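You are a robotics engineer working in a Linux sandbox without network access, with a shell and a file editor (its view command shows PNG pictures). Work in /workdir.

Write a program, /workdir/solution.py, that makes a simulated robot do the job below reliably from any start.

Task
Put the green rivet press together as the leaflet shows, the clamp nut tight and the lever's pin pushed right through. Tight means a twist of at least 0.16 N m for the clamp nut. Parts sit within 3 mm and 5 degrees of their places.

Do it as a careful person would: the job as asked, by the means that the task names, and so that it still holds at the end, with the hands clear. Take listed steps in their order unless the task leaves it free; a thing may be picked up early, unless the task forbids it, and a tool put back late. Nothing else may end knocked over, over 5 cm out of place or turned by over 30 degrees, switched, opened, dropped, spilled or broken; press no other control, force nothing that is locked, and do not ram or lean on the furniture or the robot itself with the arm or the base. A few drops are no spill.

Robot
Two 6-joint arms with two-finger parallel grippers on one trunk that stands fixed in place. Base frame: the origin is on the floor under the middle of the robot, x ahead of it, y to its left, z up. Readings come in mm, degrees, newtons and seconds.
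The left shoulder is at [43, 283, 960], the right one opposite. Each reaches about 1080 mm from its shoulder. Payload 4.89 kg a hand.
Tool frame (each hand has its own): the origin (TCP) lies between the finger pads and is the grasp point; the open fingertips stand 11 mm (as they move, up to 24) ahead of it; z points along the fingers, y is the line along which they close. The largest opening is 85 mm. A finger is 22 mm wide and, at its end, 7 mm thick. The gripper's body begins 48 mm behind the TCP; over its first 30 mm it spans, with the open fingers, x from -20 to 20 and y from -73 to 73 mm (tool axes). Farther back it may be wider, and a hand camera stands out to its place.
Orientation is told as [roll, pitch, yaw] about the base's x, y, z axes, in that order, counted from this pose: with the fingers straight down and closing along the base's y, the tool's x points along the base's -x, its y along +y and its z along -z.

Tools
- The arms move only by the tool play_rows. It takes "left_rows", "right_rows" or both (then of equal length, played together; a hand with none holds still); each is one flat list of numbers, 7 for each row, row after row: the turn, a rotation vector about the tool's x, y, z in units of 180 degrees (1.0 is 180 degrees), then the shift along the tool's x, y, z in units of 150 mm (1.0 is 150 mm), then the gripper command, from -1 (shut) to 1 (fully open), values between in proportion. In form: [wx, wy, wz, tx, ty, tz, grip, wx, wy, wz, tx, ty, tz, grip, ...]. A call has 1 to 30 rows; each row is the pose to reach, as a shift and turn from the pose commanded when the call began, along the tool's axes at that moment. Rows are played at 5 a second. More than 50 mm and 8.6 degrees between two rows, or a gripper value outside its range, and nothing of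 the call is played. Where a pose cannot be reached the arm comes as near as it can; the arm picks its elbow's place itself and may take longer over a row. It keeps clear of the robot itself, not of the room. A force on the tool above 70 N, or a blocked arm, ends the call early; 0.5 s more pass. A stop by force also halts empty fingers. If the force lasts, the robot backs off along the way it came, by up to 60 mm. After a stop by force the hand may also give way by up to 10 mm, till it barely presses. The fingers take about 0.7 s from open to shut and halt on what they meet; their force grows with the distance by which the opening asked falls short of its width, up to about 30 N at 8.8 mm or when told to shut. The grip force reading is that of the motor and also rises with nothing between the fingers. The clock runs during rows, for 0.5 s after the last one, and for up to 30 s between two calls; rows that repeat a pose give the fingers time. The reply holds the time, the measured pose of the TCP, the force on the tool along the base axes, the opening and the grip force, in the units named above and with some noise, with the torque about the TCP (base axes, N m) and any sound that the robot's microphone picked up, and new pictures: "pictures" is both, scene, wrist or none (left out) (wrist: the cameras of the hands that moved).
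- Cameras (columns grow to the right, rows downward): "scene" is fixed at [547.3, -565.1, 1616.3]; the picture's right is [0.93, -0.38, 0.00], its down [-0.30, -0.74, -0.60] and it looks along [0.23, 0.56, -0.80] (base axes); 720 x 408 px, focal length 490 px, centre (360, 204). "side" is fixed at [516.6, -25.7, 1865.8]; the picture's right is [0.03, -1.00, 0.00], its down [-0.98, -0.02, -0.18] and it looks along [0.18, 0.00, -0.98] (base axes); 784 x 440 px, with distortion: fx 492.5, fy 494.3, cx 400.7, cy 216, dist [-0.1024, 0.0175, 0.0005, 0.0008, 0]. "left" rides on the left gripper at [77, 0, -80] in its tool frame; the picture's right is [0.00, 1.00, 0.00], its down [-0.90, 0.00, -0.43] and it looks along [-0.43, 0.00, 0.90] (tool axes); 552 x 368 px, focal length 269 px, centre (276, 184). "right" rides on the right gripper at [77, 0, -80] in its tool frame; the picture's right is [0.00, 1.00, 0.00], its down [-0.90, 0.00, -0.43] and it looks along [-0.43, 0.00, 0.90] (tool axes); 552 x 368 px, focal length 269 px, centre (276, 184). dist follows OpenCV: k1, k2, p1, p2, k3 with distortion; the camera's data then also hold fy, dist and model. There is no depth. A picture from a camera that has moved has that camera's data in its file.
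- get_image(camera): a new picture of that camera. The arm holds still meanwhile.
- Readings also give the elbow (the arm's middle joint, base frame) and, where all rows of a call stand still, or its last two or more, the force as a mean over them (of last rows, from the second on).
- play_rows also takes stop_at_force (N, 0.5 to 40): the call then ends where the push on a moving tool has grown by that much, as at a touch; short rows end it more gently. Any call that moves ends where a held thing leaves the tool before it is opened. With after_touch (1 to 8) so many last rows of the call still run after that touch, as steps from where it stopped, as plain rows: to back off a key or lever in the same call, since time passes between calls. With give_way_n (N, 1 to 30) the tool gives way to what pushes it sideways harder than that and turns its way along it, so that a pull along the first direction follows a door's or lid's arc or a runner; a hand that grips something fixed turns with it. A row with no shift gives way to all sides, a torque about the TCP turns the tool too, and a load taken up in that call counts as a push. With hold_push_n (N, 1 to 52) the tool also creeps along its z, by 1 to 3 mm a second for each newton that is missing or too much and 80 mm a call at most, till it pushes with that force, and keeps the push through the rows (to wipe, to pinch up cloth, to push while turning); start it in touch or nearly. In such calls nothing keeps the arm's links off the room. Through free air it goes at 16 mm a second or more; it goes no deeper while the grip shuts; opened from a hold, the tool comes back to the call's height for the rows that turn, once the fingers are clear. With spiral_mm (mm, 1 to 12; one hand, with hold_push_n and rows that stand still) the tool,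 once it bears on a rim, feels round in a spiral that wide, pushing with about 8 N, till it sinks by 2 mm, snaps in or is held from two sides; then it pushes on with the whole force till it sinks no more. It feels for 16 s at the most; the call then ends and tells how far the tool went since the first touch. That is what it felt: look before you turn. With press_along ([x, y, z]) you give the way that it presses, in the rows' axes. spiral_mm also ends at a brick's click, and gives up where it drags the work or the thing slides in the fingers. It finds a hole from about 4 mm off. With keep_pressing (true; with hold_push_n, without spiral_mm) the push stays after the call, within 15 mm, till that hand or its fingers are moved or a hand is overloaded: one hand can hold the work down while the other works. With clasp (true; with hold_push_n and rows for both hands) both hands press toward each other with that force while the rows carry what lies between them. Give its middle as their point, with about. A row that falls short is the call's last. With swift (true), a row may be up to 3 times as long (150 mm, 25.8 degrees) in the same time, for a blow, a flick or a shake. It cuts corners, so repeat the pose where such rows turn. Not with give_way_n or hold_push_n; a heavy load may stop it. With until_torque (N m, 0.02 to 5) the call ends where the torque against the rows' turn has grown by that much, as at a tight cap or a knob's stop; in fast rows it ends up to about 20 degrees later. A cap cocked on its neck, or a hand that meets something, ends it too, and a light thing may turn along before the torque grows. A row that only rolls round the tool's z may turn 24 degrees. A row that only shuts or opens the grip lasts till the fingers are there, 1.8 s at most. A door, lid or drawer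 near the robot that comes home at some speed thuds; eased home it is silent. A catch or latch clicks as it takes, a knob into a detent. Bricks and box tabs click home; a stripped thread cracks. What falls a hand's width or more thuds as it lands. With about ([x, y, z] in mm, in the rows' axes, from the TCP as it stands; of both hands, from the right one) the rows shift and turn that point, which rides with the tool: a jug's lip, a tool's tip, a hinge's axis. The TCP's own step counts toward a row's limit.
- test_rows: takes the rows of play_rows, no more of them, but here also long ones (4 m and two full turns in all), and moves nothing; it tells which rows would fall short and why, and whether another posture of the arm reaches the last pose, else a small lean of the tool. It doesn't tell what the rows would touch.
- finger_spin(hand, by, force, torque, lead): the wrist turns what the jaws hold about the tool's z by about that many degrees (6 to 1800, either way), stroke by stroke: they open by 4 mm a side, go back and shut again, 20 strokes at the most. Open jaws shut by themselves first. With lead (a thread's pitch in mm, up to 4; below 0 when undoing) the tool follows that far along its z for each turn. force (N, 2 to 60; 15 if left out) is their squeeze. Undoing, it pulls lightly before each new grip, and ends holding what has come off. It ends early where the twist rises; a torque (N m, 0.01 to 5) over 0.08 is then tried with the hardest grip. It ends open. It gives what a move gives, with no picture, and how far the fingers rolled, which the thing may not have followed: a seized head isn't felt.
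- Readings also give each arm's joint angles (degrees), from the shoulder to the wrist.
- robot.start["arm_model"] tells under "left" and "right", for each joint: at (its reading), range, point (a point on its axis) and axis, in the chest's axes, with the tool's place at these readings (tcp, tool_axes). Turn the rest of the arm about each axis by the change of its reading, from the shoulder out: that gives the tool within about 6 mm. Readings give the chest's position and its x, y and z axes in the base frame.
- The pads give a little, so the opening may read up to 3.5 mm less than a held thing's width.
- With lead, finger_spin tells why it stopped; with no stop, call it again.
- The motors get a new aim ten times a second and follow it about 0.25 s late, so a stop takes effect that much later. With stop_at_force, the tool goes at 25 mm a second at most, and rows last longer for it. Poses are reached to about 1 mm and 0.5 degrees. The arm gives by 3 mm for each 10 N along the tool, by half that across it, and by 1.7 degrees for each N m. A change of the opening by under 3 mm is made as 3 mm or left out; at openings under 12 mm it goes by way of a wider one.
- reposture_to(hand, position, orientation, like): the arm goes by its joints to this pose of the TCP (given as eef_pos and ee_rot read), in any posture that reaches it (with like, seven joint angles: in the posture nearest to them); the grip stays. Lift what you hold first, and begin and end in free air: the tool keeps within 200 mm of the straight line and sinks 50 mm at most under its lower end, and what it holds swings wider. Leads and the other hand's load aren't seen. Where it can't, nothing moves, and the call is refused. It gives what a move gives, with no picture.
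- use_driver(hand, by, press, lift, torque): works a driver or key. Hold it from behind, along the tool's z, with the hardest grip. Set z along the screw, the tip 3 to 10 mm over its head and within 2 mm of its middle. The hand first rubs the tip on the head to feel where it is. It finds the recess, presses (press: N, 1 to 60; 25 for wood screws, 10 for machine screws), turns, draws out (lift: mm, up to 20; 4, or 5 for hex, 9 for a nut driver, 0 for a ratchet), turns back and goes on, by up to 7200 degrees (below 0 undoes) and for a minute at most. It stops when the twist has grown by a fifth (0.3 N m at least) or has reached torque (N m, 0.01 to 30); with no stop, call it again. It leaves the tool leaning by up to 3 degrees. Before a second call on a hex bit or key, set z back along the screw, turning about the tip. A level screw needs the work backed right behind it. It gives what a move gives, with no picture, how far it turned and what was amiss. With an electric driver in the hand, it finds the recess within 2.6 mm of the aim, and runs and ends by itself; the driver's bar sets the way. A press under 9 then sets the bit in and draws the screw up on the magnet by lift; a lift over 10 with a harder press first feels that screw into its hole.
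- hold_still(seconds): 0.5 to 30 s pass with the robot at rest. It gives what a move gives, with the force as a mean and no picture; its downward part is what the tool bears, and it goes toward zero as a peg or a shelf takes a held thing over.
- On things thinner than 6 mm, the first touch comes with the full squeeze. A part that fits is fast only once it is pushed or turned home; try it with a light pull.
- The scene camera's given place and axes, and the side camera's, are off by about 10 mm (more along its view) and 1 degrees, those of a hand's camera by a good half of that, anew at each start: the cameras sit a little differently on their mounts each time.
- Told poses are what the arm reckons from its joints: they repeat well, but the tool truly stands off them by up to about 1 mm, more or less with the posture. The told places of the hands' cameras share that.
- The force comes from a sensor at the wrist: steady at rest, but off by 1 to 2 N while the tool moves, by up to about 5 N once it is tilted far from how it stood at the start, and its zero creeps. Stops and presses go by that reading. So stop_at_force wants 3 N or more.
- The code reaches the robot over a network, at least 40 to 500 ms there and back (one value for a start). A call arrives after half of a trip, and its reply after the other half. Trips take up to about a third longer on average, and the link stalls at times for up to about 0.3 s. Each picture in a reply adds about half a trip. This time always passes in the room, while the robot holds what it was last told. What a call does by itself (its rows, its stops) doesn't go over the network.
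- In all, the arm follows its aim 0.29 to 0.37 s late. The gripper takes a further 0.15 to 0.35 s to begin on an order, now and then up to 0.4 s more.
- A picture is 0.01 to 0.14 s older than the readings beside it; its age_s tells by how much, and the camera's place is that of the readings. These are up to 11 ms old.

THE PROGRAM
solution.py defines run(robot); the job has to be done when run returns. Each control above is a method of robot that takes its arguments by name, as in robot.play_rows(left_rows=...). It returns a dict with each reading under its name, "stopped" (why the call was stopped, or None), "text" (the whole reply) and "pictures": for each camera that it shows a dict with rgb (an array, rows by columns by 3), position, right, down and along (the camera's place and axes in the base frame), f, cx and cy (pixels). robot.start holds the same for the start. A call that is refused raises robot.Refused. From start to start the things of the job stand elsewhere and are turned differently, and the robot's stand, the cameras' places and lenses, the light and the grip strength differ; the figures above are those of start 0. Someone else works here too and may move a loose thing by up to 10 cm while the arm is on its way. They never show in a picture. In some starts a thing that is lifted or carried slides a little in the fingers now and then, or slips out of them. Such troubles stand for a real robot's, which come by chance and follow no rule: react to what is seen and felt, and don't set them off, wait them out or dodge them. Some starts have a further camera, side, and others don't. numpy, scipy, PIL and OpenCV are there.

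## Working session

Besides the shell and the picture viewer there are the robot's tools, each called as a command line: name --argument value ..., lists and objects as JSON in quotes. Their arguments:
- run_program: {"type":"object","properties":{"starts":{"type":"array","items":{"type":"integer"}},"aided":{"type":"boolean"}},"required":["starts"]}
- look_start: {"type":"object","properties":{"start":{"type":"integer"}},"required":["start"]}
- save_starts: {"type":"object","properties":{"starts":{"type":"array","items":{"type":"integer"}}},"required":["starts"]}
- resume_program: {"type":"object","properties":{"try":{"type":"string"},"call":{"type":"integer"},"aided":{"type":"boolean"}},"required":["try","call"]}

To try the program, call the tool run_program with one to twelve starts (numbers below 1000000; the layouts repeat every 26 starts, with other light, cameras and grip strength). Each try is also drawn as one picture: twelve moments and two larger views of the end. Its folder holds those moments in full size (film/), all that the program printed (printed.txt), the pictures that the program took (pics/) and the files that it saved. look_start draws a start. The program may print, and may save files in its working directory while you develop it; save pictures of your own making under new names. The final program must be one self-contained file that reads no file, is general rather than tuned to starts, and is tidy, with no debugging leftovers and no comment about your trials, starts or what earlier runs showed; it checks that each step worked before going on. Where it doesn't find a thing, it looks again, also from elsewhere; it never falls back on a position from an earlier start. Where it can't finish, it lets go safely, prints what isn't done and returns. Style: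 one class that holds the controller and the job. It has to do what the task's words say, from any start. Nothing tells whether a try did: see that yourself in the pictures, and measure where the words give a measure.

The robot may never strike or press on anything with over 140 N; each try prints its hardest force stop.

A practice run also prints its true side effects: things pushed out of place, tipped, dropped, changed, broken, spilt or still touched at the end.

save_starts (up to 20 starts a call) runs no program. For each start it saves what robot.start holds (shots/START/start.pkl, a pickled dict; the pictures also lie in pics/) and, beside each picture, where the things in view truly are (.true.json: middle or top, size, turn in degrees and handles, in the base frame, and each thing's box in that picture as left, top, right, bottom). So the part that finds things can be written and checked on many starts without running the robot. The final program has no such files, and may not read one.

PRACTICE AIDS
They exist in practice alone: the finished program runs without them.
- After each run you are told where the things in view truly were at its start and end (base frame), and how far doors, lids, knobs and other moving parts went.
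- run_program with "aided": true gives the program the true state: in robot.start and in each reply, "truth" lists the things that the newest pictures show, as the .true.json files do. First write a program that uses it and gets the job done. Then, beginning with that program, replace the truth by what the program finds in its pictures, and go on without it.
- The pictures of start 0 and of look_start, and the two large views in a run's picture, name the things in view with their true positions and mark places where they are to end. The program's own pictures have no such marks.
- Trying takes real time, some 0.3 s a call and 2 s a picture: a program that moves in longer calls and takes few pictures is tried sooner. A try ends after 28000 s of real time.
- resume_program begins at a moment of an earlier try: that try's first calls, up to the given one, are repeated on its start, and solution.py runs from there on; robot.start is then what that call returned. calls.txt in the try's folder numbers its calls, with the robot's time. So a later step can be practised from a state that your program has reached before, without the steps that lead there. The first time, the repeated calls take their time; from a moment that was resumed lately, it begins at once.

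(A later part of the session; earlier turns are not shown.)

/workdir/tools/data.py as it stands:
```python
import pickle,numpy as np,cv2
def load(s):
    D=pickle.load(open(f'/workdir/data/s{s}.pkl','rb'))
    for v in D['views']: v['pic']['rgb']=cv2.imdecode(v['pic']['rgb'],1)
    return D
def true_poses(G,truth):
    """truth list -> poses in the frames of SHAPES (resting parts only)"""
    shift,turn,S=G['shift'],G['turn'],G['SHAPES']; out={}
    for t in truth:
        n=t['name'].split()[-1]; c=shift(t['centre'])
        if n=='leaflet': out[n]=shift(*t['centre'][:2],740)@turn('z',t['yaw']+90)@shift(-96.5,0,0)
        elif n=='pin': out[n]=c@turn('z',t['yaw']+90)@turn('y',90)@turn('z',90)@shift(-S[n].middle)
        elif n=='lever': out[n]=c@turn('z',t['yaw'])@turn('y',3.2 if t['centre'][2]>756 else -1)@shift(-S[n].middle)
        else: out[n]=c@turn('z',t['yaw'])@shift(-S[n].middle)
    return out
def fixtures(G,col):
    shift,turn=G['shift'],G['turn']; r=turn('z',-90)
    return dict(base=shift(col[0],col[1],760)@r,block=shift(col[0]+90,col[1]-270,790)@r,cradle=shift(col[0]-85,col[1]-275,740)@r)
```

```bash
cd /workdir; cat src/4_vision.py
```

```text
    # ------------------------------------------------------------ seeing

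    def look(self, hand):
        """Takes a picture with a hand's camera. A hand's first picture has to show mostly bench."""
        shot = self.robot.get_image(camera=hand)['pictures'][hand]
        rgb, told = shot['rgb'].astype(np.float32), camera_pose(shot)
        bench = self.bench_colour.setdefault(hand, np.median(rgb[90:230, 130:420], axis=(0, 1)))
        tools = {side: self.tool(side) for side in HANDS}
        tools[hand] = told @ invert(self.mount[hand])
        image = cv2.GaussianBlur(rgb * np.float32(130 / bench.mean()), (0, 0), 0.6)
        slopes = np.stack([cv2.Sobel(image, -1, *order) / 8 for order in ((1, 0), (0, 1))], axis=-1)
        return SimpleNamespace(hand=hand, told=told, offset=np.zeros(3), tools=tools,
                               gaps={side: round(self.gap(side)) for side in HANDS},
                               focal=shot['f'], centre=np.array([shot['cx'], shot['cy']]) - 0.5,
                               size=np.array(rgb.shape[1::-1]), colours=colour_maps(rgb, bench),
                               image=image, slopes=slopes)

    def eye(self, view):
        return shift(view.offset) @ view.told @ self.mount_error[view.hand]

    def project(self, view, points):
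        """The pixels of points, and which of them lie in the picture."""
        local = apply(invert(self.eye(view)), points)
        pixels = view.focal * local[..., :2] / np.maximum(local[..., 2:], 1) + view.centre
        return pixels, (local[..., 2] > 20) & (pixels > 3).all(-1) & (pixels < view.size - 4).all(-1)

    def blockers(self, view, names):
        """The hands and these things as groups of solids, each with its pose and a margin."""
        groups = [(hand_solids(view.gaps[side])[:-2 if side == view.hand else None], view.tools[side], 1.0)
                  for side in HANDS]
        return groups + [(SHAPES[name].solids, self.where[name], -1.2) for name in names]

    def in_sight(self, view, name, pose, points, own=True):
        eye = self.eye(view)[:3, 3]
        seen = self.project(view, points)[1]
        groups = self.blockers(view, set(self.where) - {name}) + own * [(SHAPES[name].solids, pose, -0.25)]
        for solids, frame, margin in groups:
            back = invert(frame)
            seen[seen] = ~screened(solids, apply(back, points[seen]), apply(back, eye), margin)
        return seen

    def unexplained(self, view, name=None):
        """The pixels that show neither a hand nor a known thing that might be taken for this one."""
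        colour = name and SHAPES[name].solids[0].colour
        alike = {colour, 'paper', 'wood' if name != 'die' else None}
        others = [other for other in self.where
                  if other != name and alike & {solid.colour for solid in SHAPES[other].solids}]
        free = np.ones(view.size[::-1], np.uint8)
        for solids, frame, _ in self.blockers(view, others):
            for solid in solids:
                corners = apply(frame, np.vstack(solid.corners))
                if apply(invert(self.eye(view)), corners)[:, 2].min() > 5:
                    cv2.fillConvexPoly(free, cv2.convexHull(self.project(view, corners)[0].astype(np.int32)), 0)
        return cv2.erode(free, np.ones((4, 4), np.uint8))

    def visible_edges(self, view, name, pose):
        """Points on the edges of a thing that a picture should show distinctly, with pixels and normals."""
        points, directions, numbers = outline_of(SHAPES[name], apply(invert(pose), self.eye(view)[:3, 3]))
        points, directions = apply(pose, points), directions @ pose[:3, :3].T
        keep = self.in_sight(view, name, pose, points)
        points, numbers = points[keep], numbers[keep]
        pixels = self.project(view, points)[0]
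        along = unit(self.project(view, points + 0.1 * directions[keep])[0] - pixels)
        normals = along[:, ::-1] * [1, -1]
        one, two = cKDTree(pixels).query_pairs(6, output_type='ndarray').T
        twins = ((numbers[one] != numbers[two]) & (abs((along[one] * along[two]).sum(1)) > 0.9)
                 & (abs(((pixels[one] - pixels[two]) * normals[one]).sum(1)) < 2.5))
        keep = ~np.isin(np.arange(len(points)), [one[twins], two[twins]])
        eye, points, normals = self.eye(view), points[keep], normals[keep]
        local = apply(invert(eye), points)
        inward = -(normals * local[:, :2]).sum(1) / local[:, 2]
        pull = np.column_stack([normals, inward]) * view.focal / local[:, 2:] @ eye[:3, :3].T
        return SimpleNamespace(points=points, pixels=pixels[keep], normals=normals, pull=pull,
                               wanted=0.08 * len(directions))

    def match(self, view, name, pose, reach):
        """Pairs the visible edges of a thing at this pose with edges in the picture."""
        edges = self.visible_edges(view, name, pose)
        image, colour = view.image, SHAPES[name].solids[0].colour
        if reach > 3 and colour != 'wood':
            image = np.dstack([image, 100 * view.colours[COLOURS.index(colour)]])
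        edges.misses, strengths = nearest_edges(image, edges.pixels, edges.normals, reach)
        edges.weights = ramp(strengths, 4, 20)
        return edges

    def scan(self, name, views, pose, directions):
        """Slides a thing over a plane and returns the few poses at which its edges meet the most contrast."""
        offsets = np.mgrid[-16:17, -16:17].reshape(2, -1).T @ directions * 0.6 * SHAPES[name].step
        scores = np.zeros(len(offsets))
        for view in views:
            edges = self.visible_edges(view, name, pose)
            pixels, inside = self.project(view, edges.points + offsets[:, None])
            columns, rows = np.moveaxis((pixels + 0.5) * inside[..., None], -1, 0).astype(int)
            across = (view.slopes[rows, columns] @ edges.normals[:, :, None])[..., 0]
            scores += (inside * ramp(length(across), 3, 16)).sum(1)
        grid = scores.reshape(33, 33).astype(np.float32)
        peaks = np.flatnonzero(grid == cv2.dilate(grid, np.ones((3, 3))))
        return [shift(offsets[peak]) @ pose for peak in peaks[np.argsort(-scores[peaks])[:3]]]

    def refine(self, name, pose, views, slack, axes=np.eye(4), reaches=(6, 4, 2.5, 1.5, 1.5)):
        """Fits a thing's edges to pictures. Slack is how far it may shift along and turn about the axes."""
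        frame = axes.copy()
        frame[:3, 3] = apply(pose, SHAPES[name].middle)
        inside, twist = invert(frame) @ pose, np.zeros(6)
        for reach in reaches:
            found = [self.match(view, name, pose, reach) for view in views]
            jacobian = np.vstack([leverage(edges, frame @ shift(twist[:3])) for edges in found])
            step, support = robust_step(jacobian, found, slack, twist, reach, PICTURE_WORTH)
            twist += step
            pose = frame @ nudge(twist) @ inside
        return SimpleNamespace(pose=pose, support=support)

    def likeness(self, name, poses, views, masks=None):
        """How well the colours on and around a thing agree with the pictures; with masks, for many poses."""
        form, chance = SHAPES[name], np.random.default_rng(0)
        spots, labels = form.skin, form.colours
        if form.solids[0].colour == 'wood':
            spots = np.vstack([edge for edge in form.edges if edge[0, 2] > form.corners[:, 2].min()])
            spots[:, 3:] = 0, 0, 1
        chosen = chance.permutation(len(spots))[:140 if len(poses) > 200 else 400]
        halo = chance.permutation(form.halo[abs(form.halo[:, 3:] @ poses[0, 2, :3]) < 0.5, :3])[:24]
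        turned = np.swapaxes(poses[:, :3, :3], 1, 2)
        points = np.vstack([spots[chosen, :3], halo]) @ turned + poses[:, None, :3, 3]
        normals, own = spots[chosen, 3:] @ turned, len(chosen)
        labels = np.append(labels[chosen], [form.colours[0]] * len(halo))
        mirrors = labels[:own] == np.where(normals[..., 2] < 0.5, COLOURS.index('steel'), -1)
        mirrors |= labels[:own] == np.where(normals[..., 2] > 0.9, COLOURS.index('brass'), -1)
        agreed, asked = np.zeros((2, *points.shape[:2]))
        for number, view in enumerate(views):
            pixels, inside = self.project(view, points)
            columns, rows = np.moveaxis((pixels + 0.5) * inside[..., None], -1, 0).astype(int)
            sight = unit(self.eye(view)[:3, 3] - form.middle @ turned - poses[:, :3, 3])
            weight = 1.0 * inside * (masks[number][rows, columns] if masks else
                                     self.in_sight(view, name, poses[0], points[0], own=False))
            weight[:, :own] *= np.maximum((normals @ sight[..., None])[..., 0], 0) * ~mirrors
            agreed += weight * view.colours[labels, rows, columns]
            asked += weight
        on = agreed[:, :own].sum(1) / (asked[:, :own].sum(1) + 0.04 * (~mirrors).sum(1) + 0.1)
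        return on * (1 - (agreed[:, own:].sum(1) + 1) / (asked[:, own:].sum(1) + 2))

    def coverage(self, views, masks, colour, points):
        """How much of a colour the pictures show around each point."""
        agreed, asked = np.zeros((2, len(points)))
        for view, mask in zip(views, masks):
            pixels, inside = self.project(view, points)
            columns, rows = ((pixels + 0.5) * inside[:, None]).astype(int).T
            amount = cv2.blur(view.colours[COLOURS.index(colour)].astype(np.float32) * mask, (9, 9))
            agreed += inside * mask[rows, columns] * amount[rows, columns]
            asked += inside * mask[rows, columns]
        return agreed / (asked + 0.3)

    def outline_bench(self, views, height):
        grid = np.moveaxis(np.mgrid[350:1500:10, -1000:1000:10, height:height + 1], 0, -1)
        share = self.coverage(views, [self.unexplained(view) for view in views], 'bench', grid.reshape(-1, 3))
        area = cv2.morphologyEx((share > 0.6).astype(np.uint8).reshape(grid.shape[:2]), cv2.MORPH_OPEN, np.ones((5, 5)))
        _, pieces, sizes, _ = cv2.connectedComponentsWithStats(area)
        top = grid[pieces == 1 + sizes[1:, cv2.CC_STAT_AREA].argmax()][:, 0, :2]
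        self.bench = prism('bench', cv2.boxPoints(cv2.minAreaRect(top.astype(np.float32))), 0, height)

    def search(self, name, views, resting, floor, yaws=range(0, 360, 15)):
        """The likeliest poses of a thing that rests in this attitude at this height, by colour."""
        form, masks = SHAPES[name], [self.unexplained(view, name) for view in views]
        landmark = apply(resting, np.vstack(form.solids[0].corners).mean(0))
        drop = floor - apply(resting, form.corners)[:, 2].min()
        resting = shift(*-landmark[:2], drop) @ resting
        cell, (low, high) = 2 * form.step, np.percentile(self.bench.outline, [0, 100], axis=0)
        spots = np.mgrid[low[0]:high[0]:cell, low[1]:high[1]:cell, 1:2].reshape(3, -1).T
        away = np.min([length((spots - shoulder)[:, :2]) for shoulder in self.shoulder.values()], axis=0)
        spots = spots[(distance([self.bench], spots) < 0) & (away < 1000 + form.span)]
        spots[:, 2] = landmark[2] + drop
        yaws = [0] if name in ROUND and abs(resting[2, 2]) > 0.99 else yaws
        spots = spots[np.argsort(-self.coverage(views, masks, form.solids[0].colour, spots))[:6000 // len(yaws)]]
        places = np.array([(x, y, yaw) for x, y, _ in spots for yaw in yaws])

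        scores, best = self.likeness(name, flat_poses(places) @ resting, views, masks), []
        chance = np.random.default_rng(0)
        for _ in range(6):
            place = places[scores.argmax()]
            scores[(length(places[:, :2] - place[:2]) < 25) & (abs(wrap(places[:, 2] - place[2])) < 50)] = -1
            for size in (1, 0.5, 0.25):
                tries = place + size * chance.normal(size=(100, 3)) * [cell, cell, 8 * (len(yaws) > 1)]
                tries[0] = place
                worth = self.likeness(name, flat_poses(tries) @ resting, views, masks)
                place = tries[worth.argmax()]
            best.append((worth.max(), flat_poses(place[None])[0] @ resting))
        return [pose for _, pose in sorted(best, key=lambda found: -found[0])[:4]]

    def showing(self, views, point):
        """The three nearest pictures that show a point."""
        views = sorted(views, key=lambda view: length(view.told[:3, 3] - point))
        return [view for view in views if self.project(view, point[None])[1][0]][:3]

    def fits(self, name, views, guesses, slack, axes=None):
        """Fits each guessed pose to the pictures; the fit that they bear out best comes first."""
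        fits = []
        for guess in guesses:
            near = self.showing(views, apply(guess, SHAPES[name].middle))
            fit = self.refine(name, guess, near if near and name != 'leaflet' else views, slack,
                              turn('z', bearing(guess[:3, 0])) if axes is None else axes)
            fit.colour = self.likeness(name, fit.pose[None], views)[0]
            fit.worth = (0.1 + fit.colour) * fit.support ** 2
            fits.append(fit)
        return sorted(fits, key=lambda fit: -fit.worth)

    def polish(self, name, views, guesses):
        """Fits a resting thing from the guessed poses, then from likely ones around the best of them."""
        slack = (15, 15, 0.5, 25, 0.7, 15) if name == 'lever' else (15, 15, 0.3, 0.2, 0.2, 15)
        likely = []
        for fit in self.fits(name, views, guesses, slack)[:3]:
            near = self.showing(views, apply(fit.pose, SHAPES[name].middle))
            likely += [fit.pose] + self.scan(name, near, fit.pose, np.eye(3)[:2])
        return self.fits(name, views, likely, slack)[0]

    def find_fixture(self, name, views):
        """The pose of the leaflet, the die's block or the lever's cradle that the pictures bear out best."""
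        floor, yaw = self.bench.high, bearing(self.where['base'][:3, 0])
        if name == 'block':
            guesses = [shift(apply(self.where['die'], (0, 0, 14))) @ turn('z', angle) for angle in range(0, 360, 30)]
        elif name == 'cradle':
            guesses = [pose @ shift(along, 0, 0) for pose in self.search(name, views, np.eye(4), floor, [yaw])
                       for along in (-24, -12, 0, 12, 24)]
            guesses.append(shift(*apply(self.where['lever'], (68, 0, 0))[:2], floor) @ turn('z', yaw))
        else:
            guesses = self.search(name, views, np.eye(4), floor, range(-45, 46, 15))
        return self.polish(name, views, guesses)

    def find(self, name, views, fallen=False):
        """The pose of a resting part that the pictures bear out best."""
        fits, thickest = [], np.vstack(SHAPES[name].solids[0].corners).mean(0)
        for resting, height in RESTS[name] + fallen * FALLS[name]:
            fits.append(self.polish(name, views, self.search(name, views, resting, self.bench.high + height)))
            if name not in ROUND or abs(resting[2, 2]) < 0.9:
                pose = fits[-1].pose
                fits.append(self.polish(name, views, [about(apply(pose, thickest), turn('z', 180)) @ pose]))
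        return max(fits, key=lambda fit: fit.worth)

    def calibrate(self, views, base, twists):
        """Fits the base's pose together with the twists by which the cameras sit off their told places."""
        twists, offsets = np.array(twists, float), np.zeros((len(views), 3))
        for reach, give in ((14, 6), (10, 6), (7, 4), (4, 2), (2.5, 0.5), (1.5, 0.4), (1.5, 0.4)):
            self.mount_error = {hand: nudge(twist) for hand, twist in zip(HANDS, twists)}
            blocks, found = [], []
            for number, view in enumerate(views):
                view.offset = offsets[number]
                edges = self.match(view, 'base', base, reach)
                block = np.zeros((len(edges.misses), 18 + offsets.size))
                first = 6 + 6 * HANDS.index(view.hand)
                block[:, :6] = leverage(edges, base)
                block[:, first:first + 6] = -leverage(edges, self.eye(view))
                block[:, 18 + 3 * number:21 + 3 * number] = -edges.pull
                blocks.append(block)
                found.append(edges)
            slack = [50, 50, 50, 0.01, 0.01, 20] + [6, 6, 8, 0.6, 0.6, 0.6] * 2 + [give] * offsets.size
            strain = np.concatenate([np.zeros(6), twists.ravel(), offsets.ravel()])
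            step, support = robust_step(np.vstack(blocks), found, slack, strain, reach)
            base = base @ nudge(step[:6] * [1, 1, 1, 0, 0, 1])
            twists += step[6:18].reshape(2, 6)
            offsets += step[18:].reshape(-1, 3)
        return SimpleNamespace(base=base, twists=twists, support=support)

    def viewpoint(self, hand, target, veer, lean):
        """A free pose within reach from which a hand's camera looks at a point from well above, or None."""
        heading, cloud = bearing(target - self.shoulder[hand]), self.obstacles(hand)
        for tilt, far in product((0, 10, 20, 30, 40), range(230, 400, 20)):
            pose = (shift(target) @ turn('z', heading) @ turn('y', -tilt) @ attitude(veer, lean)
                    @ shift(-apply(self.mount[hand], (0, 0, far))))
            posture = self.posture(hand, pose)
            if (pose[2, 3] > self.bench.high + 160 and posture.stretch < 795 and abs(posture.roll) < 168
                    and self.clearance(hand, pose, WIDE, cloud) >= 25):
                return pose
        return None

    def look_at(self, target, veer=0, lean=0, hands=HANDS):
        """A close picture of a point, as a list that is empty if no free hand can take it."""
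        for hand in sorted(hands, key=lambda side: length(target - self.shoulder[side])):
            if hand not in self.held:
                self.park(self.other(hand))
                pose = self.viewpoint(hand, target, veer, lean)
                if pose is not None:
                    self.opening[hand] = WIDE
                    self.travel(hand, pose)
                    return [self.look(hand)]
        return []

    def look_across(self, hand, name):
        """Brings a hand's camera to where it best tells how the other hand's load stands before its place."""
        pose, view = self.where[name], self.look(self.other(hand))
        self.opening[hand] = self.opening[hand] if hand in self.held else 30
        gap, cloud = round(self.gap(hand)) if hand in self.held else 30, self.obstacles(hand)
        cloud = np.vstack([cloud, cloud - np.append(self.places(name)[1], 0)])

        def knowledge(picture):
            rows = leverage(self.visible_edges(picture, name, pose), pose)
            return rows.T @ rows / max(1, len(rows) / PICTURE_WORTH)

        known, options = knowledge(view) + np.eye(6) / 25, [(np.inf, self.aim[hand])]
        for yaw, lean, far in product(range(-90, 91, 15), (20, 30, 40), (140, 170, 210, 260)):
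            tool = shift(pose[:3, 3]) @ attitude(yaw, lean) @ shift(-apply(self.mount[hand], (0, -0.2 * far, far)))
            posture = self.posture(hand, tool)
            if (posture.stretch < 795 and abs(posture.roll) < 165
                    and self.clearance(hand, tool, gap, cloud, self.held.get(hand)) >= 20):
                picture = SimpleNamespace(**{**vars(view), 'hand': hand, 'told': tool @ self.mount[hand],
                                             'tools': {**view.tools, hand: tool}, 'gaps': {**view.gaps, hand: gap}})
                options.append((np.trace(np.linalg.inv(known + knowledge(picture))[:3, :3]), tool))
        self.travel(hand, min(options, key=lambda option: option[0])[1])

    def overview(self, aside=0):
        """Pictures of the whole bench from above."""
        views = []
        for hand in HANDS:
            side = np.sign(self.shoulder[hand][1])
            if hand in self.held:
                continue
            self.park(self.other(hand))
            self.opening[hand] = WIDE
            for x, y, z, yaw, lean in ((690, 330, 1090, 0, 0), (850, 370, 1050, -90, 0), (660, 130, 1110, 0, 28)):
                self.travel(hand, shift(x, side * (y + aside) + 50, z) @ attitude(side * yaw, lean))
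                views.append(self.look(hand))
        return views

    def locate(self, name, views):
        """Finds a resting part for sure. Pictures that it takes to that end are added to the views."""
        for number, veer in enumerate((0, 75, -75, None, 0, 140, -140, 40)):
            if views:
                fit = self.find(name, views, fallen=name in self.handled or number > 1)
                middle = apply(fit.pose, SHAPES[name].middle)
                close = [view for view in self.showing(views, middle) if length(view.told[:3, 3] - middle) < 300]
                if fit.support > 0.55 and fit.colour > 0.15 and len(close) > (name in self.handled):
                    self.where[name] = fit.pose
                    return
            views += self.look_at(middle, veer) if views and veer is not None else self.overview(-90)
        raise RuntimeError(f'the {name} is not to be seen')

    def lose(self, name):
        """Notes that a part is no longer where it was thought to be."""
        self.last_seen[name] = np.append(apply(self.where.pop(name), SHAPES[name].middle)[:2], self.bench.high)

    def find_base(self):
        """Finds the bench, the leaflet, the base and how the cameras sit."""
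        self.views, around = self.overview(), []
        self.outline_bench(self.views, 740)
        guesses = [self.search('base', self.views, np.eye(4), height)[0] for height in range(700, 781, 20)]
        self.where['base'] = guesses[2]
        self.where['leaflet'] = self.find_fixture('leaflet', self.views).pose
        middle = apply(guesses[2], (45, 0, 10))
        for hand, (veer, lean) in product(HANDS[::-1], ((-150, 0), (-75, -5), (0, 25), (75, -15), (150, 0))):
            around += self.look_at(middle, veer, lean, [hand])
        flip = about(SHAPES['base'].middle, turn('z', 180))
        fits = [self.calibrate(around, pose, np.zeros((2, 6))) for guess in guesses for pose in (guess, guess @ flip)]
        fit = max(fits, key=lambda fit: fit.support)
        fit = self.calibrate(around, fit.base, fit.twists)
        if fit.support < 0.7:
            raise RuntimeError('the base is not to be seen')
        self.where['base'] = fit.base
        self.outline_bench(self.views, fit.base[2, 3] - 20)
        self.views += around[2::5]
        del self.where['leaflet']
        self.where['leaflet'] = self.find_fixture('leaflet', self.views).pose

    def find_parts(self):
        for name in ('head', 'lever', 'collar', 'guard', 'spring', 'nut', 'die', 'ram', 'pin'):
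            if name not in self.where:
                self.locate(name, self.views)
        for name in ('block', 'cradle'):
            fit = self.find_fixture(name, self.views)
            if fit.support < 0.5:
                fit = self.find_fixture(name, self.views + self.look_at(apply(fit.pose, SHAPES[name].middle), 60))
            if fit.support > 0.42:
                self.where[name] = fit.pose
        self.views.clear()
```

```bash
cd /workdir; cat src/5_job.py
```

```text
    # ------------------------------------------------------------ handling

    def anchored_look(self, hand):
        """A picture whose camera is set right by the base in it, as the arm stands a little off its told pose."""
        view, base = self.look(hand), self.where['base']
        fit = self.refine('base', base, [view], (0.6, 0.6, 0.6, 0.01, 0.01, 0.01), reaches=(4, 2.5, 1.5, 1.5))
        view.offset = base[:3, 3] - fit.pose[:3, 3]
        return view

    def head_yaw(self):
        return spin_of(invert(self.where['base']) @ self.where['head'])[2]

    def watch(self, *hands):
        """Pictures of the press by these hands; they also tell how the head stands in its play on the column."""
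        views, base = [self.anchored_look(hand) for hand in hands], self.where['base']
        if 'head' in self.done:
            pose = base @ SEATS['head'].pose @ turn('z', self.head_yaw()) @ turn('y', 0.4)
            self.where['head'] = self.refine('head', pose, views, (0.5, 0.6, 0.4, 0.2, 0.4, 1.5), base).pose
        return views

    def holds(self, hand):
        return hand in self.held and abs(self.gap(hand) - self.held[hand].width + 0.7) < 3

    def aligned(self, pose, goal):
        """A round thing's pose, laid on the goal's axis with the least turn."""
        pose = spin(swing(pose[:3, 2], goal[:3, 2])) @ pose
        return shift(goal[:3, 3] - pose[:3, 3]) @ pose

    def apart(self, name, pose, other):
        """The farthest that any point of a thing moves from one pose to another."""
        return length(apply(pose, SHAPES[name].corners) - apply(other, SHAPES[name].corners)).max()

    def pick(self, plan):
        """Takes a thing as planned, watching it on the way down; False if the plan no longer suits."""
        hand, name = plan.hand, plan.name
        self.park(self.other(hand))
        self.opening[hand] = plan.opening
        self.travel(hand, shift(0, 0, 55) @ self.where[name] @ plan.reach)
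        for above, below in ((55, 22), (22, 0)):
            before, fit = self.where[name], self.polish(name, [self.look(hand)], [self.where[name]])
            if fit.support < 0.42 or fit.colour < 0.12:
                self.lose(name)
                self.move_by(hand, (0, 0, 40), pace=10)
                return False
            self.where[name] = pose = self.aligned(before, fit.pose) if name in ROUND else fit.pose
            if self.apart(name, before, pose) > 10 or self.taking(
                    hand, plan, pose, self.obstacles(without=name))[0] == np.inf:
                return False
            self.settle(hand, shift(0, 0, above) @ pose @ plan.reach)
            self.move(hand, shift(0, 0, below) @ pose @ plan.reach, pace=4, stop_at_force=5)
            if self.tool(hand)[2, 3] - (pose @ plan.reach)[2, 3] > below + 2.5:
                self.lose(name)
                raise RuntimeError(f'the fingers met something on the way to the {name}')
        self.set_fingers(hand, 0)
        plan.origin, plan.trusted, plan.doubtful = self.where[name], plan.grip, False
        self.held[hand] = plan
        self.handled.add(name)
        if not self.holds(hand):
            raise RuntimeError(f'the fingers missed the {name}')
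        self.move_by(hand, (0, 0, 20), pace=4)
        self.move_by(hand, (0, 0, 25), pace=10)
        self.check_hold(hand, [self.look(hand)])
        return True

    def check_hold(self, hand, views):
        """Measures the pose of what a hand holds. The first of the pictures is that hand's own."""
        load = self.held[hand]
        if not self.holds(hand):
            raise RuntimeError(f'the {load.name} has slipped out')
        tool = shift(views[0].offset) @ views[0].tools[hand]
        pose = tool @ invert(load.trusted)
        roll = 6 if load.name == 'lever' and load.width > 20 else 0.2
        fit = kept = self.refine(load.name, pose, views, (1, 0.5, 0.6, roll, 0.4, 0.15 + roll / 3), tool)
        if fit.support < 0.75:
            pads, guesses = apply(tool, (0, 0, fingertip(load.width) - 6)), []
            for angle in (0, -3, 3, -7, 7, -14, 14, -24, 24):
                tilted = about(pads, spin(tool[:3, 1] * angle)) @ pose
                guesses += [tilted] + self.scan(load.name, views, tilted, tool[:3, [0, 2]].T)[:1]
            slid = self.fits(load.name, views, guesses, (3, 0.5, 3, roll, 3, 0.15 + roll / 3), tool)[0]
            fit = slid if slid.support > kept.support + 0.1 else kept
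        if fit.support < 0.3:
            raise RuntimeError(f'the {load.name} does not sit right in the hand')
        load.grip, self.where[load.name] = invert(fit.pose) @ tool, fit.pose
        if len(views) > 1 or self.apart(load.name, pose, fit.pose) > 2:
            load.trusted, load.doubtful = load.grip, len(views) == 1
        return fit.pose

    def let_go(self, hand):
        self.set_fingers(hand, self.held.pop(hand).width + 9)

    def lower(self, hand, depth):
        """Lowers a load till it bears on something, lets go and lifts the hand."""
        self.move_by(hand, (0, 0, -depth), pace=2, stop_at_force=4)
        self.let_go(hand)
        self.move_by(hand, (0, 0, 50), pace=10)

    def set_down(self, hand, goal):
        """Sets what a hand holds on the bench."""
        load = self.held[hand]
        self.travel(hand, shift(0, 0, 55) @ goal @ load.grip)
        self.check_hold(hand, [self.look(hand)])
        self.settle(hand, shift(0, 0, 55) @ goal @ load.grip)
        self.move_by(hand, (0, 0, -45), pace=5, stop_at_force=5)
        self.lower(hand, 16)

    def bring_near(self, name, hands):
        """A plan by which one of the hands takes a part to its place; if need be the part is shifted first."""
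        for _ in range(6):
            if name not in self.where:
                self.locate(name, self.look_at(self.last_seen[name]))
            plan = self.plan(name, self.where[name], hands, *self.places(name))
            if plan:
                return plan
            plan = self.relay(name, hands)
            if self.pick(plan):
                self.set_down(plan.hand, plan.goal)
        raise RuntimeError(f'the {name} does not come within reach')

    def fetch(self, name, hands=HANDS):
        """Gets a part into one of the hands, gripped as its place needs it, and tells into which."""
        for _ in range(6):
            for hand, load in self.held.items():
                if load.name == name:
                    return hand
            self.pick(self.bring_near(name, hands))
        raise RuntimeError(f'the {name} could not be taken')

    def present(self, hand):
        """Carries a part to just before its place."""
        load = self.held[hand]
        goals, way_out = self.places(load.name)
        bother, goal = self.best_goal(hand, load, goals, way_out, self.obstacles(without=load.name), {})
        if bother == np.inf:
            raise RuntimeError(f'the {load.name} sits too badly in the hand')
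        self.travel(hand, shift(way_out) @ goal @ load.grip)

    def correct(self, hand, pose, share):
        """Moves a part seen at a pose to a share of the way out of its place; tells how far off it was."""
        name = self.held[hand].name
        goals, way_out = self.places(name)
        goal = shift(share * way_out) @ (self.aligned(pose, goals[0]) if name in ROUND else goals[0])
        self.move(hand, goal @ invert(pose) @ self.aim[hand], pace=3, twirl=2)
        return self.apart(name, pose, goal)

    def line_up(self, hand, *helpers):
        for _ in range(4):
            if self.correct(hand, self.check_hold(hand, self.watch(hand, *helpers)), 1) < 1.2:
                return

    def stir(self, hand):
        """Leads the lever round in a widening circle, so that its hole passes before the pressing pin."""
        steps = np.arange(28)[:, None]
        offsets = 0.1 * steps * np.hstack([np.cos(0.8 * steps), 0 * steps, np.sin(0.8 * steps)])
        centre, axes = self.aim[hand], self.where['head'][:3, :3]
        self.follow(hand, [shift(axes @ offset) @ centre for offset in offsets] + [centre] * 2)

    def insert(self, hand, force=5, beyond=3):
        """Moves a lined-up part into its place, feeling for the way in if it meets a rim."""
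        load = self.held[hand]
        depth, way_out = SEATS[load.name].depth, self.places(load.name)[1]
        inward, end = -unit(way_out), self.tool(hand)[:3, 3] - way_out

        def left():
            return (end - self.tool(hand)[:3, 3]) @ inward

        for share in (1, 1.5, 2):
            if share > 1 and load.name == 'pin' and left() < depth - 5:
                self.stir(self.other(hand))
            elif share > 1 and load.name != 'lever':
                self.follow(hand, [self.aim[hand]] * 3, hold_push_n=9, spiral_mm=3,
                            press_along=[float(part) for part in inward @ self.aim[hand][:3, :3]])
            self.move_by(hand, inward * (left() + beyond), pace=2, stop_at_force=share * force)
            if not self.holds(hand):
                raise RuntimeError(f'the {load.name} has slipped out')
            if left() < min(3, 0.6 + depth / 2):
                return
        load.doubtful = True
        self.move_by(hand, inward * (left() - length(way_out)), pace=4)
        raise RuntimeError(f'the {load.name} does not go in')

    def sits(self, name, views, goal):
        """Tells whether a part is seen in its place. If it is seen close by, its pose is noted as well."""
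        guesses = [shift(0, 0, height) @ goal for height in (0, 4)]
        fit = self.fits(name, views, guesses, (1, 1, 1.5, 1, 1, 1.5))[0]
        if fit.support < 0.4 or fit.colour < 0.1:
            return False
        self.where[name] = fit.pose
        return length(apply(fit.pose, SHAPES[name].middle) - apply(goal, SHAPES[name].middle)) < 2.5

    # ------------------------------------------------------------ the steps

    def fit(self, name):
        """Takes a part, sets it in its place and sees that it sits there."""
        if name in self.handled and name not in self.where:
            goal = self.places(name)[0][0]
            if self.sits(name, self.look_at(goal[:3, 3], 50, 15) + self.look_at(goal[:3, 3], -50, 15), goal):
                return
        hand = self.fetch(name)
        helper = self.other(hand)
        self.park(helper)
        self.present(hand)
        self.line_up(hand)
        if self.held[hand].doubtful:
            self.look_across(helper, name)
            self.line_up(hand, helper)
            self.park(helper)
        self.insert(hand)
        self.let_go(hand)
        self.move_by(hand, (0, 0, 35), pace=8)
        if not self.sits(name, self.watch(hand), self.places(name)[0][0]):
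            self.lose(name)
            raise RuntimeError(f'the {name} does not sit in its place')

    def twist(self, hand):
        """The torque with which something resists the hand's clockwise turn."""
        return self.reply[hand + '_wrist_torque'][2]

    def tighten(self):
        """Runs the nut down in quarter turns that keep the fingers clear of the fork, then nips it up."""
        base = self.where['base']
        options = [(hand, bearing(base[:3, 0]) + flip) for hand in HANDS for flip in (0, 180)]

        def on_nut(yaw, height):
            return shift(apply(base, (0, 0, height + 5))) @ attitude(yaw) @ shift(0, 0, -fingertip(41))

        def strain(hand, yaw):
            postures = [self.posture(hand, on_nut(yaw + angle, 130)) for angle in (-50, 0, 50)]
            return postures[1].stretch + 1000 * (abs(postures[1].roll) > 118)

        hand, yaw = min(options, key=lambda option: strain(*option))
        height = apply(invert(base), self.where['nut'][:3, 3])[2]
        self.park(self.other(hand))
        self.opening[hand] = 52
        self.travel(hand, on_nut(yaw + 45, height + 30))
        base = shift(-self.anchored_look(hand).offset) @ base
        for _ in range(45):
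            self.move(hand, on_nut(yaw + 45, height), pace=5, twirl=8.4)
            self.set_fingers(hand, 0)
            if abs(self.gap(hand) - 41) > 2.5:
                self.set_fingers(hand, 50)
                raise RuntimeError('the fingers missed the nut')
            height = max(90, height - PITCH / 4)
            self.where['nut'] = self.where['base'] @ shift(0, 0, height)
            free = self.move(hand, on_nut(yaw - 45, height), twirl=3.5 if height < 93 else 8.4, until_torque=0.095)
            self.set_fingers(hand, 50)
            if not free and self.nip_up(hand, yaw):
                self.move_by(hand, (0, 0, 35), pace=8)
                if not self.sits('nut', self.watch(hand), self.where['base'] @ shift(0, 0, 90)):
                    raise RuntimeError('the nut is tight but not down on the head')
                return
        raise RuntimeError('the nut does not get tight')

    def nip_up(self, hand, yaw):
        """Turns the nut on by single degrees till it is tight, well short of stripping it."""
        left = wrap(bearing(-self.aim[hand][:3, 0]) - yaw) + 45
        if left < 45:
            self.move(hand, self.aim[hand] @ turn('z', -30 * ((90 - left) // 30)))
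        slack = []
        for _ in range(6):
            self.follow(hand, [self.aim[hand]])
            slack.append(self.twist(hand))
        self.set_fingers(hand, 0)
        twists = [0, 0]
        while len(twists) < 45 and np.median(twists[-3:]) < TIGHT:
            self.follow(hand, [self.aim[hand] @ turn('z', 1)] * 2)
            twists.append(self.twist(hand) - np.mean(slack))
        self.set_fingers(hand, 50)
        return np.median(twists[-3:]) >= TIGHT

    def pin_standoff(self, hand):
        """How far the pin's head is seen to stand off the fork."""
        views = self.watch(hand)
        goals, way_out = self.places('pin')
        goal, outward = self.aligned(self.where['pin'], goals[0]), unit(way_out)
        guesses = [shift(outward * far) @ goal for far in (0, 3, 6, 10, 15)]
        fit = self.fits('pin', views, guesses, (0.3, 3, 0.3, 0.3, 0.3, 0.3), self.where['head'])[0]
        self.where['pin'] = fit.pose
        return (fit.pose - goal)[:3, 3] @ outward

    def drive_home(self, hand):
        """Lets go of the pin once it is seen to be right through; if it isn't, takes it afresh and pushes on."""
        load, outward = self.held[hand], unit(self.places('pin')[1])
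        self.let_go(hand)
        for _ in range(3):
            home = self.aim[hand]
            self.move_by(hand, 12 * outward + (0, 0, 25), pace=8)
            standoff = self.pin_standoff(hand)
            if standoff < 1.5:
                return True
            self.move(hand, shift((self.where['pin'] @ load.grip - home)[:3, 3] @ outward * outward) @ home, pace=4,
                      stop_at_force=6)
            self.set_fingers(hand, 0)
            self.move_by(hand, -outward * (standoff + 8), pace=2, stop_at_force=28)
            self.set_fingers(hand, load.width + 9)
        self.move_by(hand, 12 * outward + (0, 0, 25), pace=8)
        return self.pin_standoff(hand) < 1.5

    def straighten(self, holder, watcher):
        """Turns the head by the lever to the middle of its play, and leaves the lever in line with it."""
        column, start, before = self.where['base'][:3, 3], self.aim[holder], self.where['lever']
        for _ in range(6):
            if abs(self.head_yaw()) < 0.6:
                break
            self.move(holder, about(column, turn('z', -self.head_yaw())) @ self.aim[holder], pace=1, stop_at_force=12)
            self.watch(watcher)
        askew = wrap(bearing(self.where['head'][:3, 0]) - bearing(before[:3, 0]))
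        self.move(holder, about(column, turn('z', askew)) @ start, pace=1)

    def hang_lever(self):
        """One hand holds the lever in the fork while the other pushes the pin through."""
        handle = apply(self.places('lever')[0][0], (200, 0, 0))
        holder, pusher = sorted(HANDS, key=lambda hand: length(handle - self.shoulder[hand]) - length(
            self.where['base'][:3, 3] - self.shoulder[hand]))
        if not self.held:
            self.bring_near('lever', [holder])
        self.fetch('pin', [pusher])
        self.fetch('lever', [holder])
        self.park(pusher)
        self.present(holder)
        self.look_across(pusher, 'lever')
        self.line_up(holder, pusher)
        self.insert(holder, force=3, beyond=0)
        lever = self.check_hold(holder, self.watch(holder, pusher))
        if length((lever - self.places('lever')[0][0])[:3, 3]) > 3:
            raise RuntimeError('the lever does not go into the fork')
        self.correct(holder, lever, 0)
        self.present(pusher)
        self.line_up(pusher)
        if not self.holds(holder):
            raise RuntimeError('the lever has slipped out')
        self.insert(pusher, force=13, beyond=8)
        self.done.add('lever')
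        try:
            if self.drive_home(pusher):
                self.done.add('pin')
            self.straighten(holder, pusher)
        finally:
            self.let_go(holder)
            self.move_by(holder, (0, 0, 40), pace=8)

    # ------------------------------------------------------------ the whole job

    def recover(self):
        """Notes what has slipped out after a step has gone wrong, and lifts the hands."""
        for hand in HANDS:
            self.aim[hand] = self.tool(hand)
            if hand in self.held and not self.holds(hand):
                self.lose(self.held[hand].name)
                self.let_go(hand)
            self.move(hand, self.within_reach(hand, shift(0, 0, 40) @ self.aim[hand]), pace=8, stop_at_force=15)

    def empty_hands(self):
        """Puts what the hands hold back where it lay or, failing that, on whatever is beneath."""
        for hand, load in list(self.held.items()):
            with suppress(*self.troubles):
                self.park(self.other(hand))
                self.set_down(hand, load.origin)
            if hand in self.held:
                self.aim[hand] = self.tool(hand)
                self.lower(hand, self.holds(hand) * (self.aim[hand][2, 3] - self.bench.high))
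                self.lose(load.name)

    def attempt(self, title, step, *arguments):
        """Tries a step till it is done, now and then from a fresh grip, and tells whether it is."""
        for number in range(1, 10):
            try:
                step(*arguments)
                return True
            except self.troubles as trouble:
                print(f'{title}: {trouble}')
            with suppress(*self.troubles):
                self.recover()
                if number % 3 == 0:
                    self.empty_hands()
            if title in self.done:
                return True
        return False

    def run(self):
        steps = [('finding the base', self.find_base), ('finding the parts', self.find_parts)]
        steps += [(name, self.fit, name) for name in ('die', 'guard', 'collar', 'head', 'nut')]
        steps += [('tightening', self.tighten), ('spring', self.fit, 'spring'), ('ram', self.fit, 'ram'),
                  ('lever', self.hang_lever)]
        for title, *step in steps:
            if title not in self.done:
                if not self.attempt(title, *step):
                    break
                self.done.add(title)
        for hand in HANDS:
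            with suppress(*self.troubles):
                self.park(hand)
        undone = [title for title, *_ in steps + [('pin',)] if title not in self.done]
        print('Not done: ' + ', '.join(undone) if undone else 'The press is put together.')


def run(robot):
    RivetPress(robot).run()
```

```bash
cd /workdir; ls; ls tools src runs; cat tools/build.sh tools/off.py tools/hold.py tools/log.sh tools/show.py; cat src/d*.py src/*dev* 2>/dev/null
```

```text
data
old
pics
runs
shots
solution.py
src
start0
tmp
tools
runs:
002_start1
004_start0
005_start0
006_start0
007_start0
008_start0
009_start0
010_start0
011_start0
012_start0
013_start0
014_start0
015_start0
016_start0
017_start0
018_start0
019_start0
019_start1
019_start5
019_start6
020_start10
020_start11
020_start2
020_start3
020_start4
020_start7
020_start8
020_start9
021_start12
021_start13
021_start14
021_start15
021_start16
021_start17
021_start18
021_start19
022_start0
023_start0
024_start0
025_start1
025_start2
025_start3
025_start4
025_start5
025_start6
025_start7
025_start8

src:
1_shapes.py
2_motion.py
3_planning.py
4_vision.py
5_job.py

tools:
build.sh
data.py
dev.py
geo.py
hold.py
lib.py
log.sh
mont.py
off.py
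pk.py
show.py
sub.py
#!/bin/bash
# build.sh final | dev [state.pkl]
cd /workdir
cat src/1_*.py src/2_*.py src/3_*.py src/4_*.py src/5_*.py > solution.py
if [ "$1" = dev ]; then
  cat tools/dev.py >> solution.py
  if [ -n "$2" ]; then python -c "
import sys,re,base64,zlib
print('import base64,zlib; RESUME=zlib.decompress(base64.b64decode(%r)); RESUME_AT=%d'%(base64.b64encode(zlib.compress(open('$2','rb').read())).decode(),int(re.findall(r'state(\d+)','$2')[0])))" >> solution.py
  else echo "RESUME=None" >> solution.py; fi
fi
python -c "import solution" && wc -l solution.py
"""offline harness"""
import sys,time,pickle,glob; sys.path.insert(0,'/workdir/tools')
from data import *
from mont import mont
exec(''.join(open(f).read() for f in sorted(glob.glob('/workdir/src/[1-5]_*.py'))))
np.set_printoptions(precision=1, suppress=True, linewidth=200)
class Off(RivetPress):
    def __init__(self):
        self.bench_colour={}; self.where={}; self.mount_error={h:np.eye(4) for h in HANDS}; self.robot=self; self.held={}; self.done=[]; self.handled=set(); self.last_seen={}
        a=np.radians(25.5); M=shift(77.6,0,-80.1); M[:3,:3]=[[0,-np.cos(a),-np.sin(a)],[1,0,0],[0,-np.sin(a),np.cos(a)]]
        self.mount={h:M for h in HANDS}; self.shoulder={'left':np.array([60,420,960.]),'right':np.array([60,-420,960.])}
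        self.aim={h:shift(self.shoulder[h]+[460,0,100])@attitude(0) for h in HANDS}; self.cur={'gap':85}; self.opening=dict.fromkeys(HANDS,85)
    def get_image(self,camera): return {'pictures':{camera:self.cur['pic']}}
    def tool(self,h): return self.cur['tools'][h] if 'tools' in self.cur else shift(0,0,3000)
    def gap(self,h): return self.cur['gaps'][h] if 'gaps' in self.cur else self.cur['gap']
    def view(self,v):
        self.cur=v; w=self.look(v['h']); w.rgb=v['pic']['rgb']; w.truth=v.get('truth'); w.tag=v.get('tag'); return w
    def saved(self,run,n,state=True):
        f=f'/workdir/runs/{run}/view{n:04d}.pkl'; v=pickle.load(open(f,'rb')); v['h']=v['hand']; v['pic']['rgb']=cv2.imdecode(v['pic']['rgb'],1)
        if state:
            for k in 'where mount mount_error bench bench_colour done'.split(): setattr(self,k,v[k])
            self.held={h:SimpleNamespace(**l) for h,l in v['held'].items()}; self.aim=dict(v['tools'])
        return self.view(v)
G=globals()
def numbers(run): return sorted(int(f[-8:-4]) for f in glob.glob(f'/workdir/runs/{run}/view*.pkl'))
def draw(b,view,things,sc=2,crop=None,flip=True):
    im=cv2.resize(view.rgb[...,::-1],None,fx=sc,fy=sc,interpolation=cv2.INTER_CUBIC); im=(255*(im/255.)**.8).astype(np.uint8); allp=[]
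    for n,T in things.items():
        P=apply(T,outline_of(SHAPES[n],apply(invert(T),b.eye(view)[:3,3]))[0]); uv=b.project(view,P)[0]; allp.append(uv)
        for q in (uv[b.in_sight(view,n,T,P)]+.5)*sc-.5: cv2.circle(im,tuple(np.round(q*8).astype(int)),7,(255,0,255),-1,cv2.LINE_AA,3)
    if crop:
        c=(np.vstack(allp).mean(0)*sc).astype(int); im=cv2.getRectSubPix(im,(crop,crop),tuple(map(float,c)))
    return np.ascontiguousarray(im[::-1,::-1] if flip else im)
"""hold.py name scale size run:n ... : enlarged in-hand crops, plain above, with the trusted grip's outline below"""
exec(open('/workdir/tools/off.py').read())
name,sc,size=sys.argv[1],float(sys.argv[2]),int(sys.argv[3]); top=[];low=[]
for a in sys.argv[4:]:
    run,n=a.split(':'); run=run if '_' in run else '025_start'+run
    b=Off(); k=min(numbers(run),key=lambda m:abs(m-int(n))); v=b.saved(run,k)
    l=[(h,l) for h,l in b.held.items() if l.name==name]
    T=v.tools[l[0][0]]@invert(l[0][1].trusted) if l else b.where[name]
    c=(b.project(v,apply(T,SHAPES[name].middle)[None])[0][0]+.5)*sc
    for lst,th in((top,{}),(low,{name:T})):
        im=cv2.getRectSubPix(draw(b,v,th,sc,flip=False),(size,size),tuple(map(float,c)))[::-1,::-1].copy(); cv2.putText(im,f'{run[-2:]}:{k}',(5,20),0,.6,(0,255,255),2); lst.append(im)
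mont(top+low,'/workdir/tmp/m.png',len(top))
#!/bin/bash
# log.sh run [grep pattern] : the dev log without the survey's finds
grep -v ' find \|anchor' /workdir/runs/$1/log.txt | grep -E "${2:-.}" | sed 's/  */ /g; s/\[ /[/g; s/ \]/]/g; s/\.0,/,/g; s/\.0\]/]/g' | cut -c1-${3:-170}
"""show.py run scale n n n : saved views with the then-believed outlines"""
exec(open('/workdir/tools/off.py').read())
run,sc=sys.argv[1],float(sys.argv[2]); ims=[]
for n in sys.argv[3:]:
    b=Off(); k=min(numbers(run),key=lambda m:abs(m-int(n.rstrip('p')))); v=b.saved(run,k); im=draw(b,v,{} if n[-1]=='p' else b.where,sc)
    cv2.putText(im,f'{k} {v.hand}',(5,20),0,.6,(0,255,255),2); ims.append(im)
mont(ims,'/workdir/tmp/m.png',min(len(ims),max(1,int(1700/552/sc))))
```

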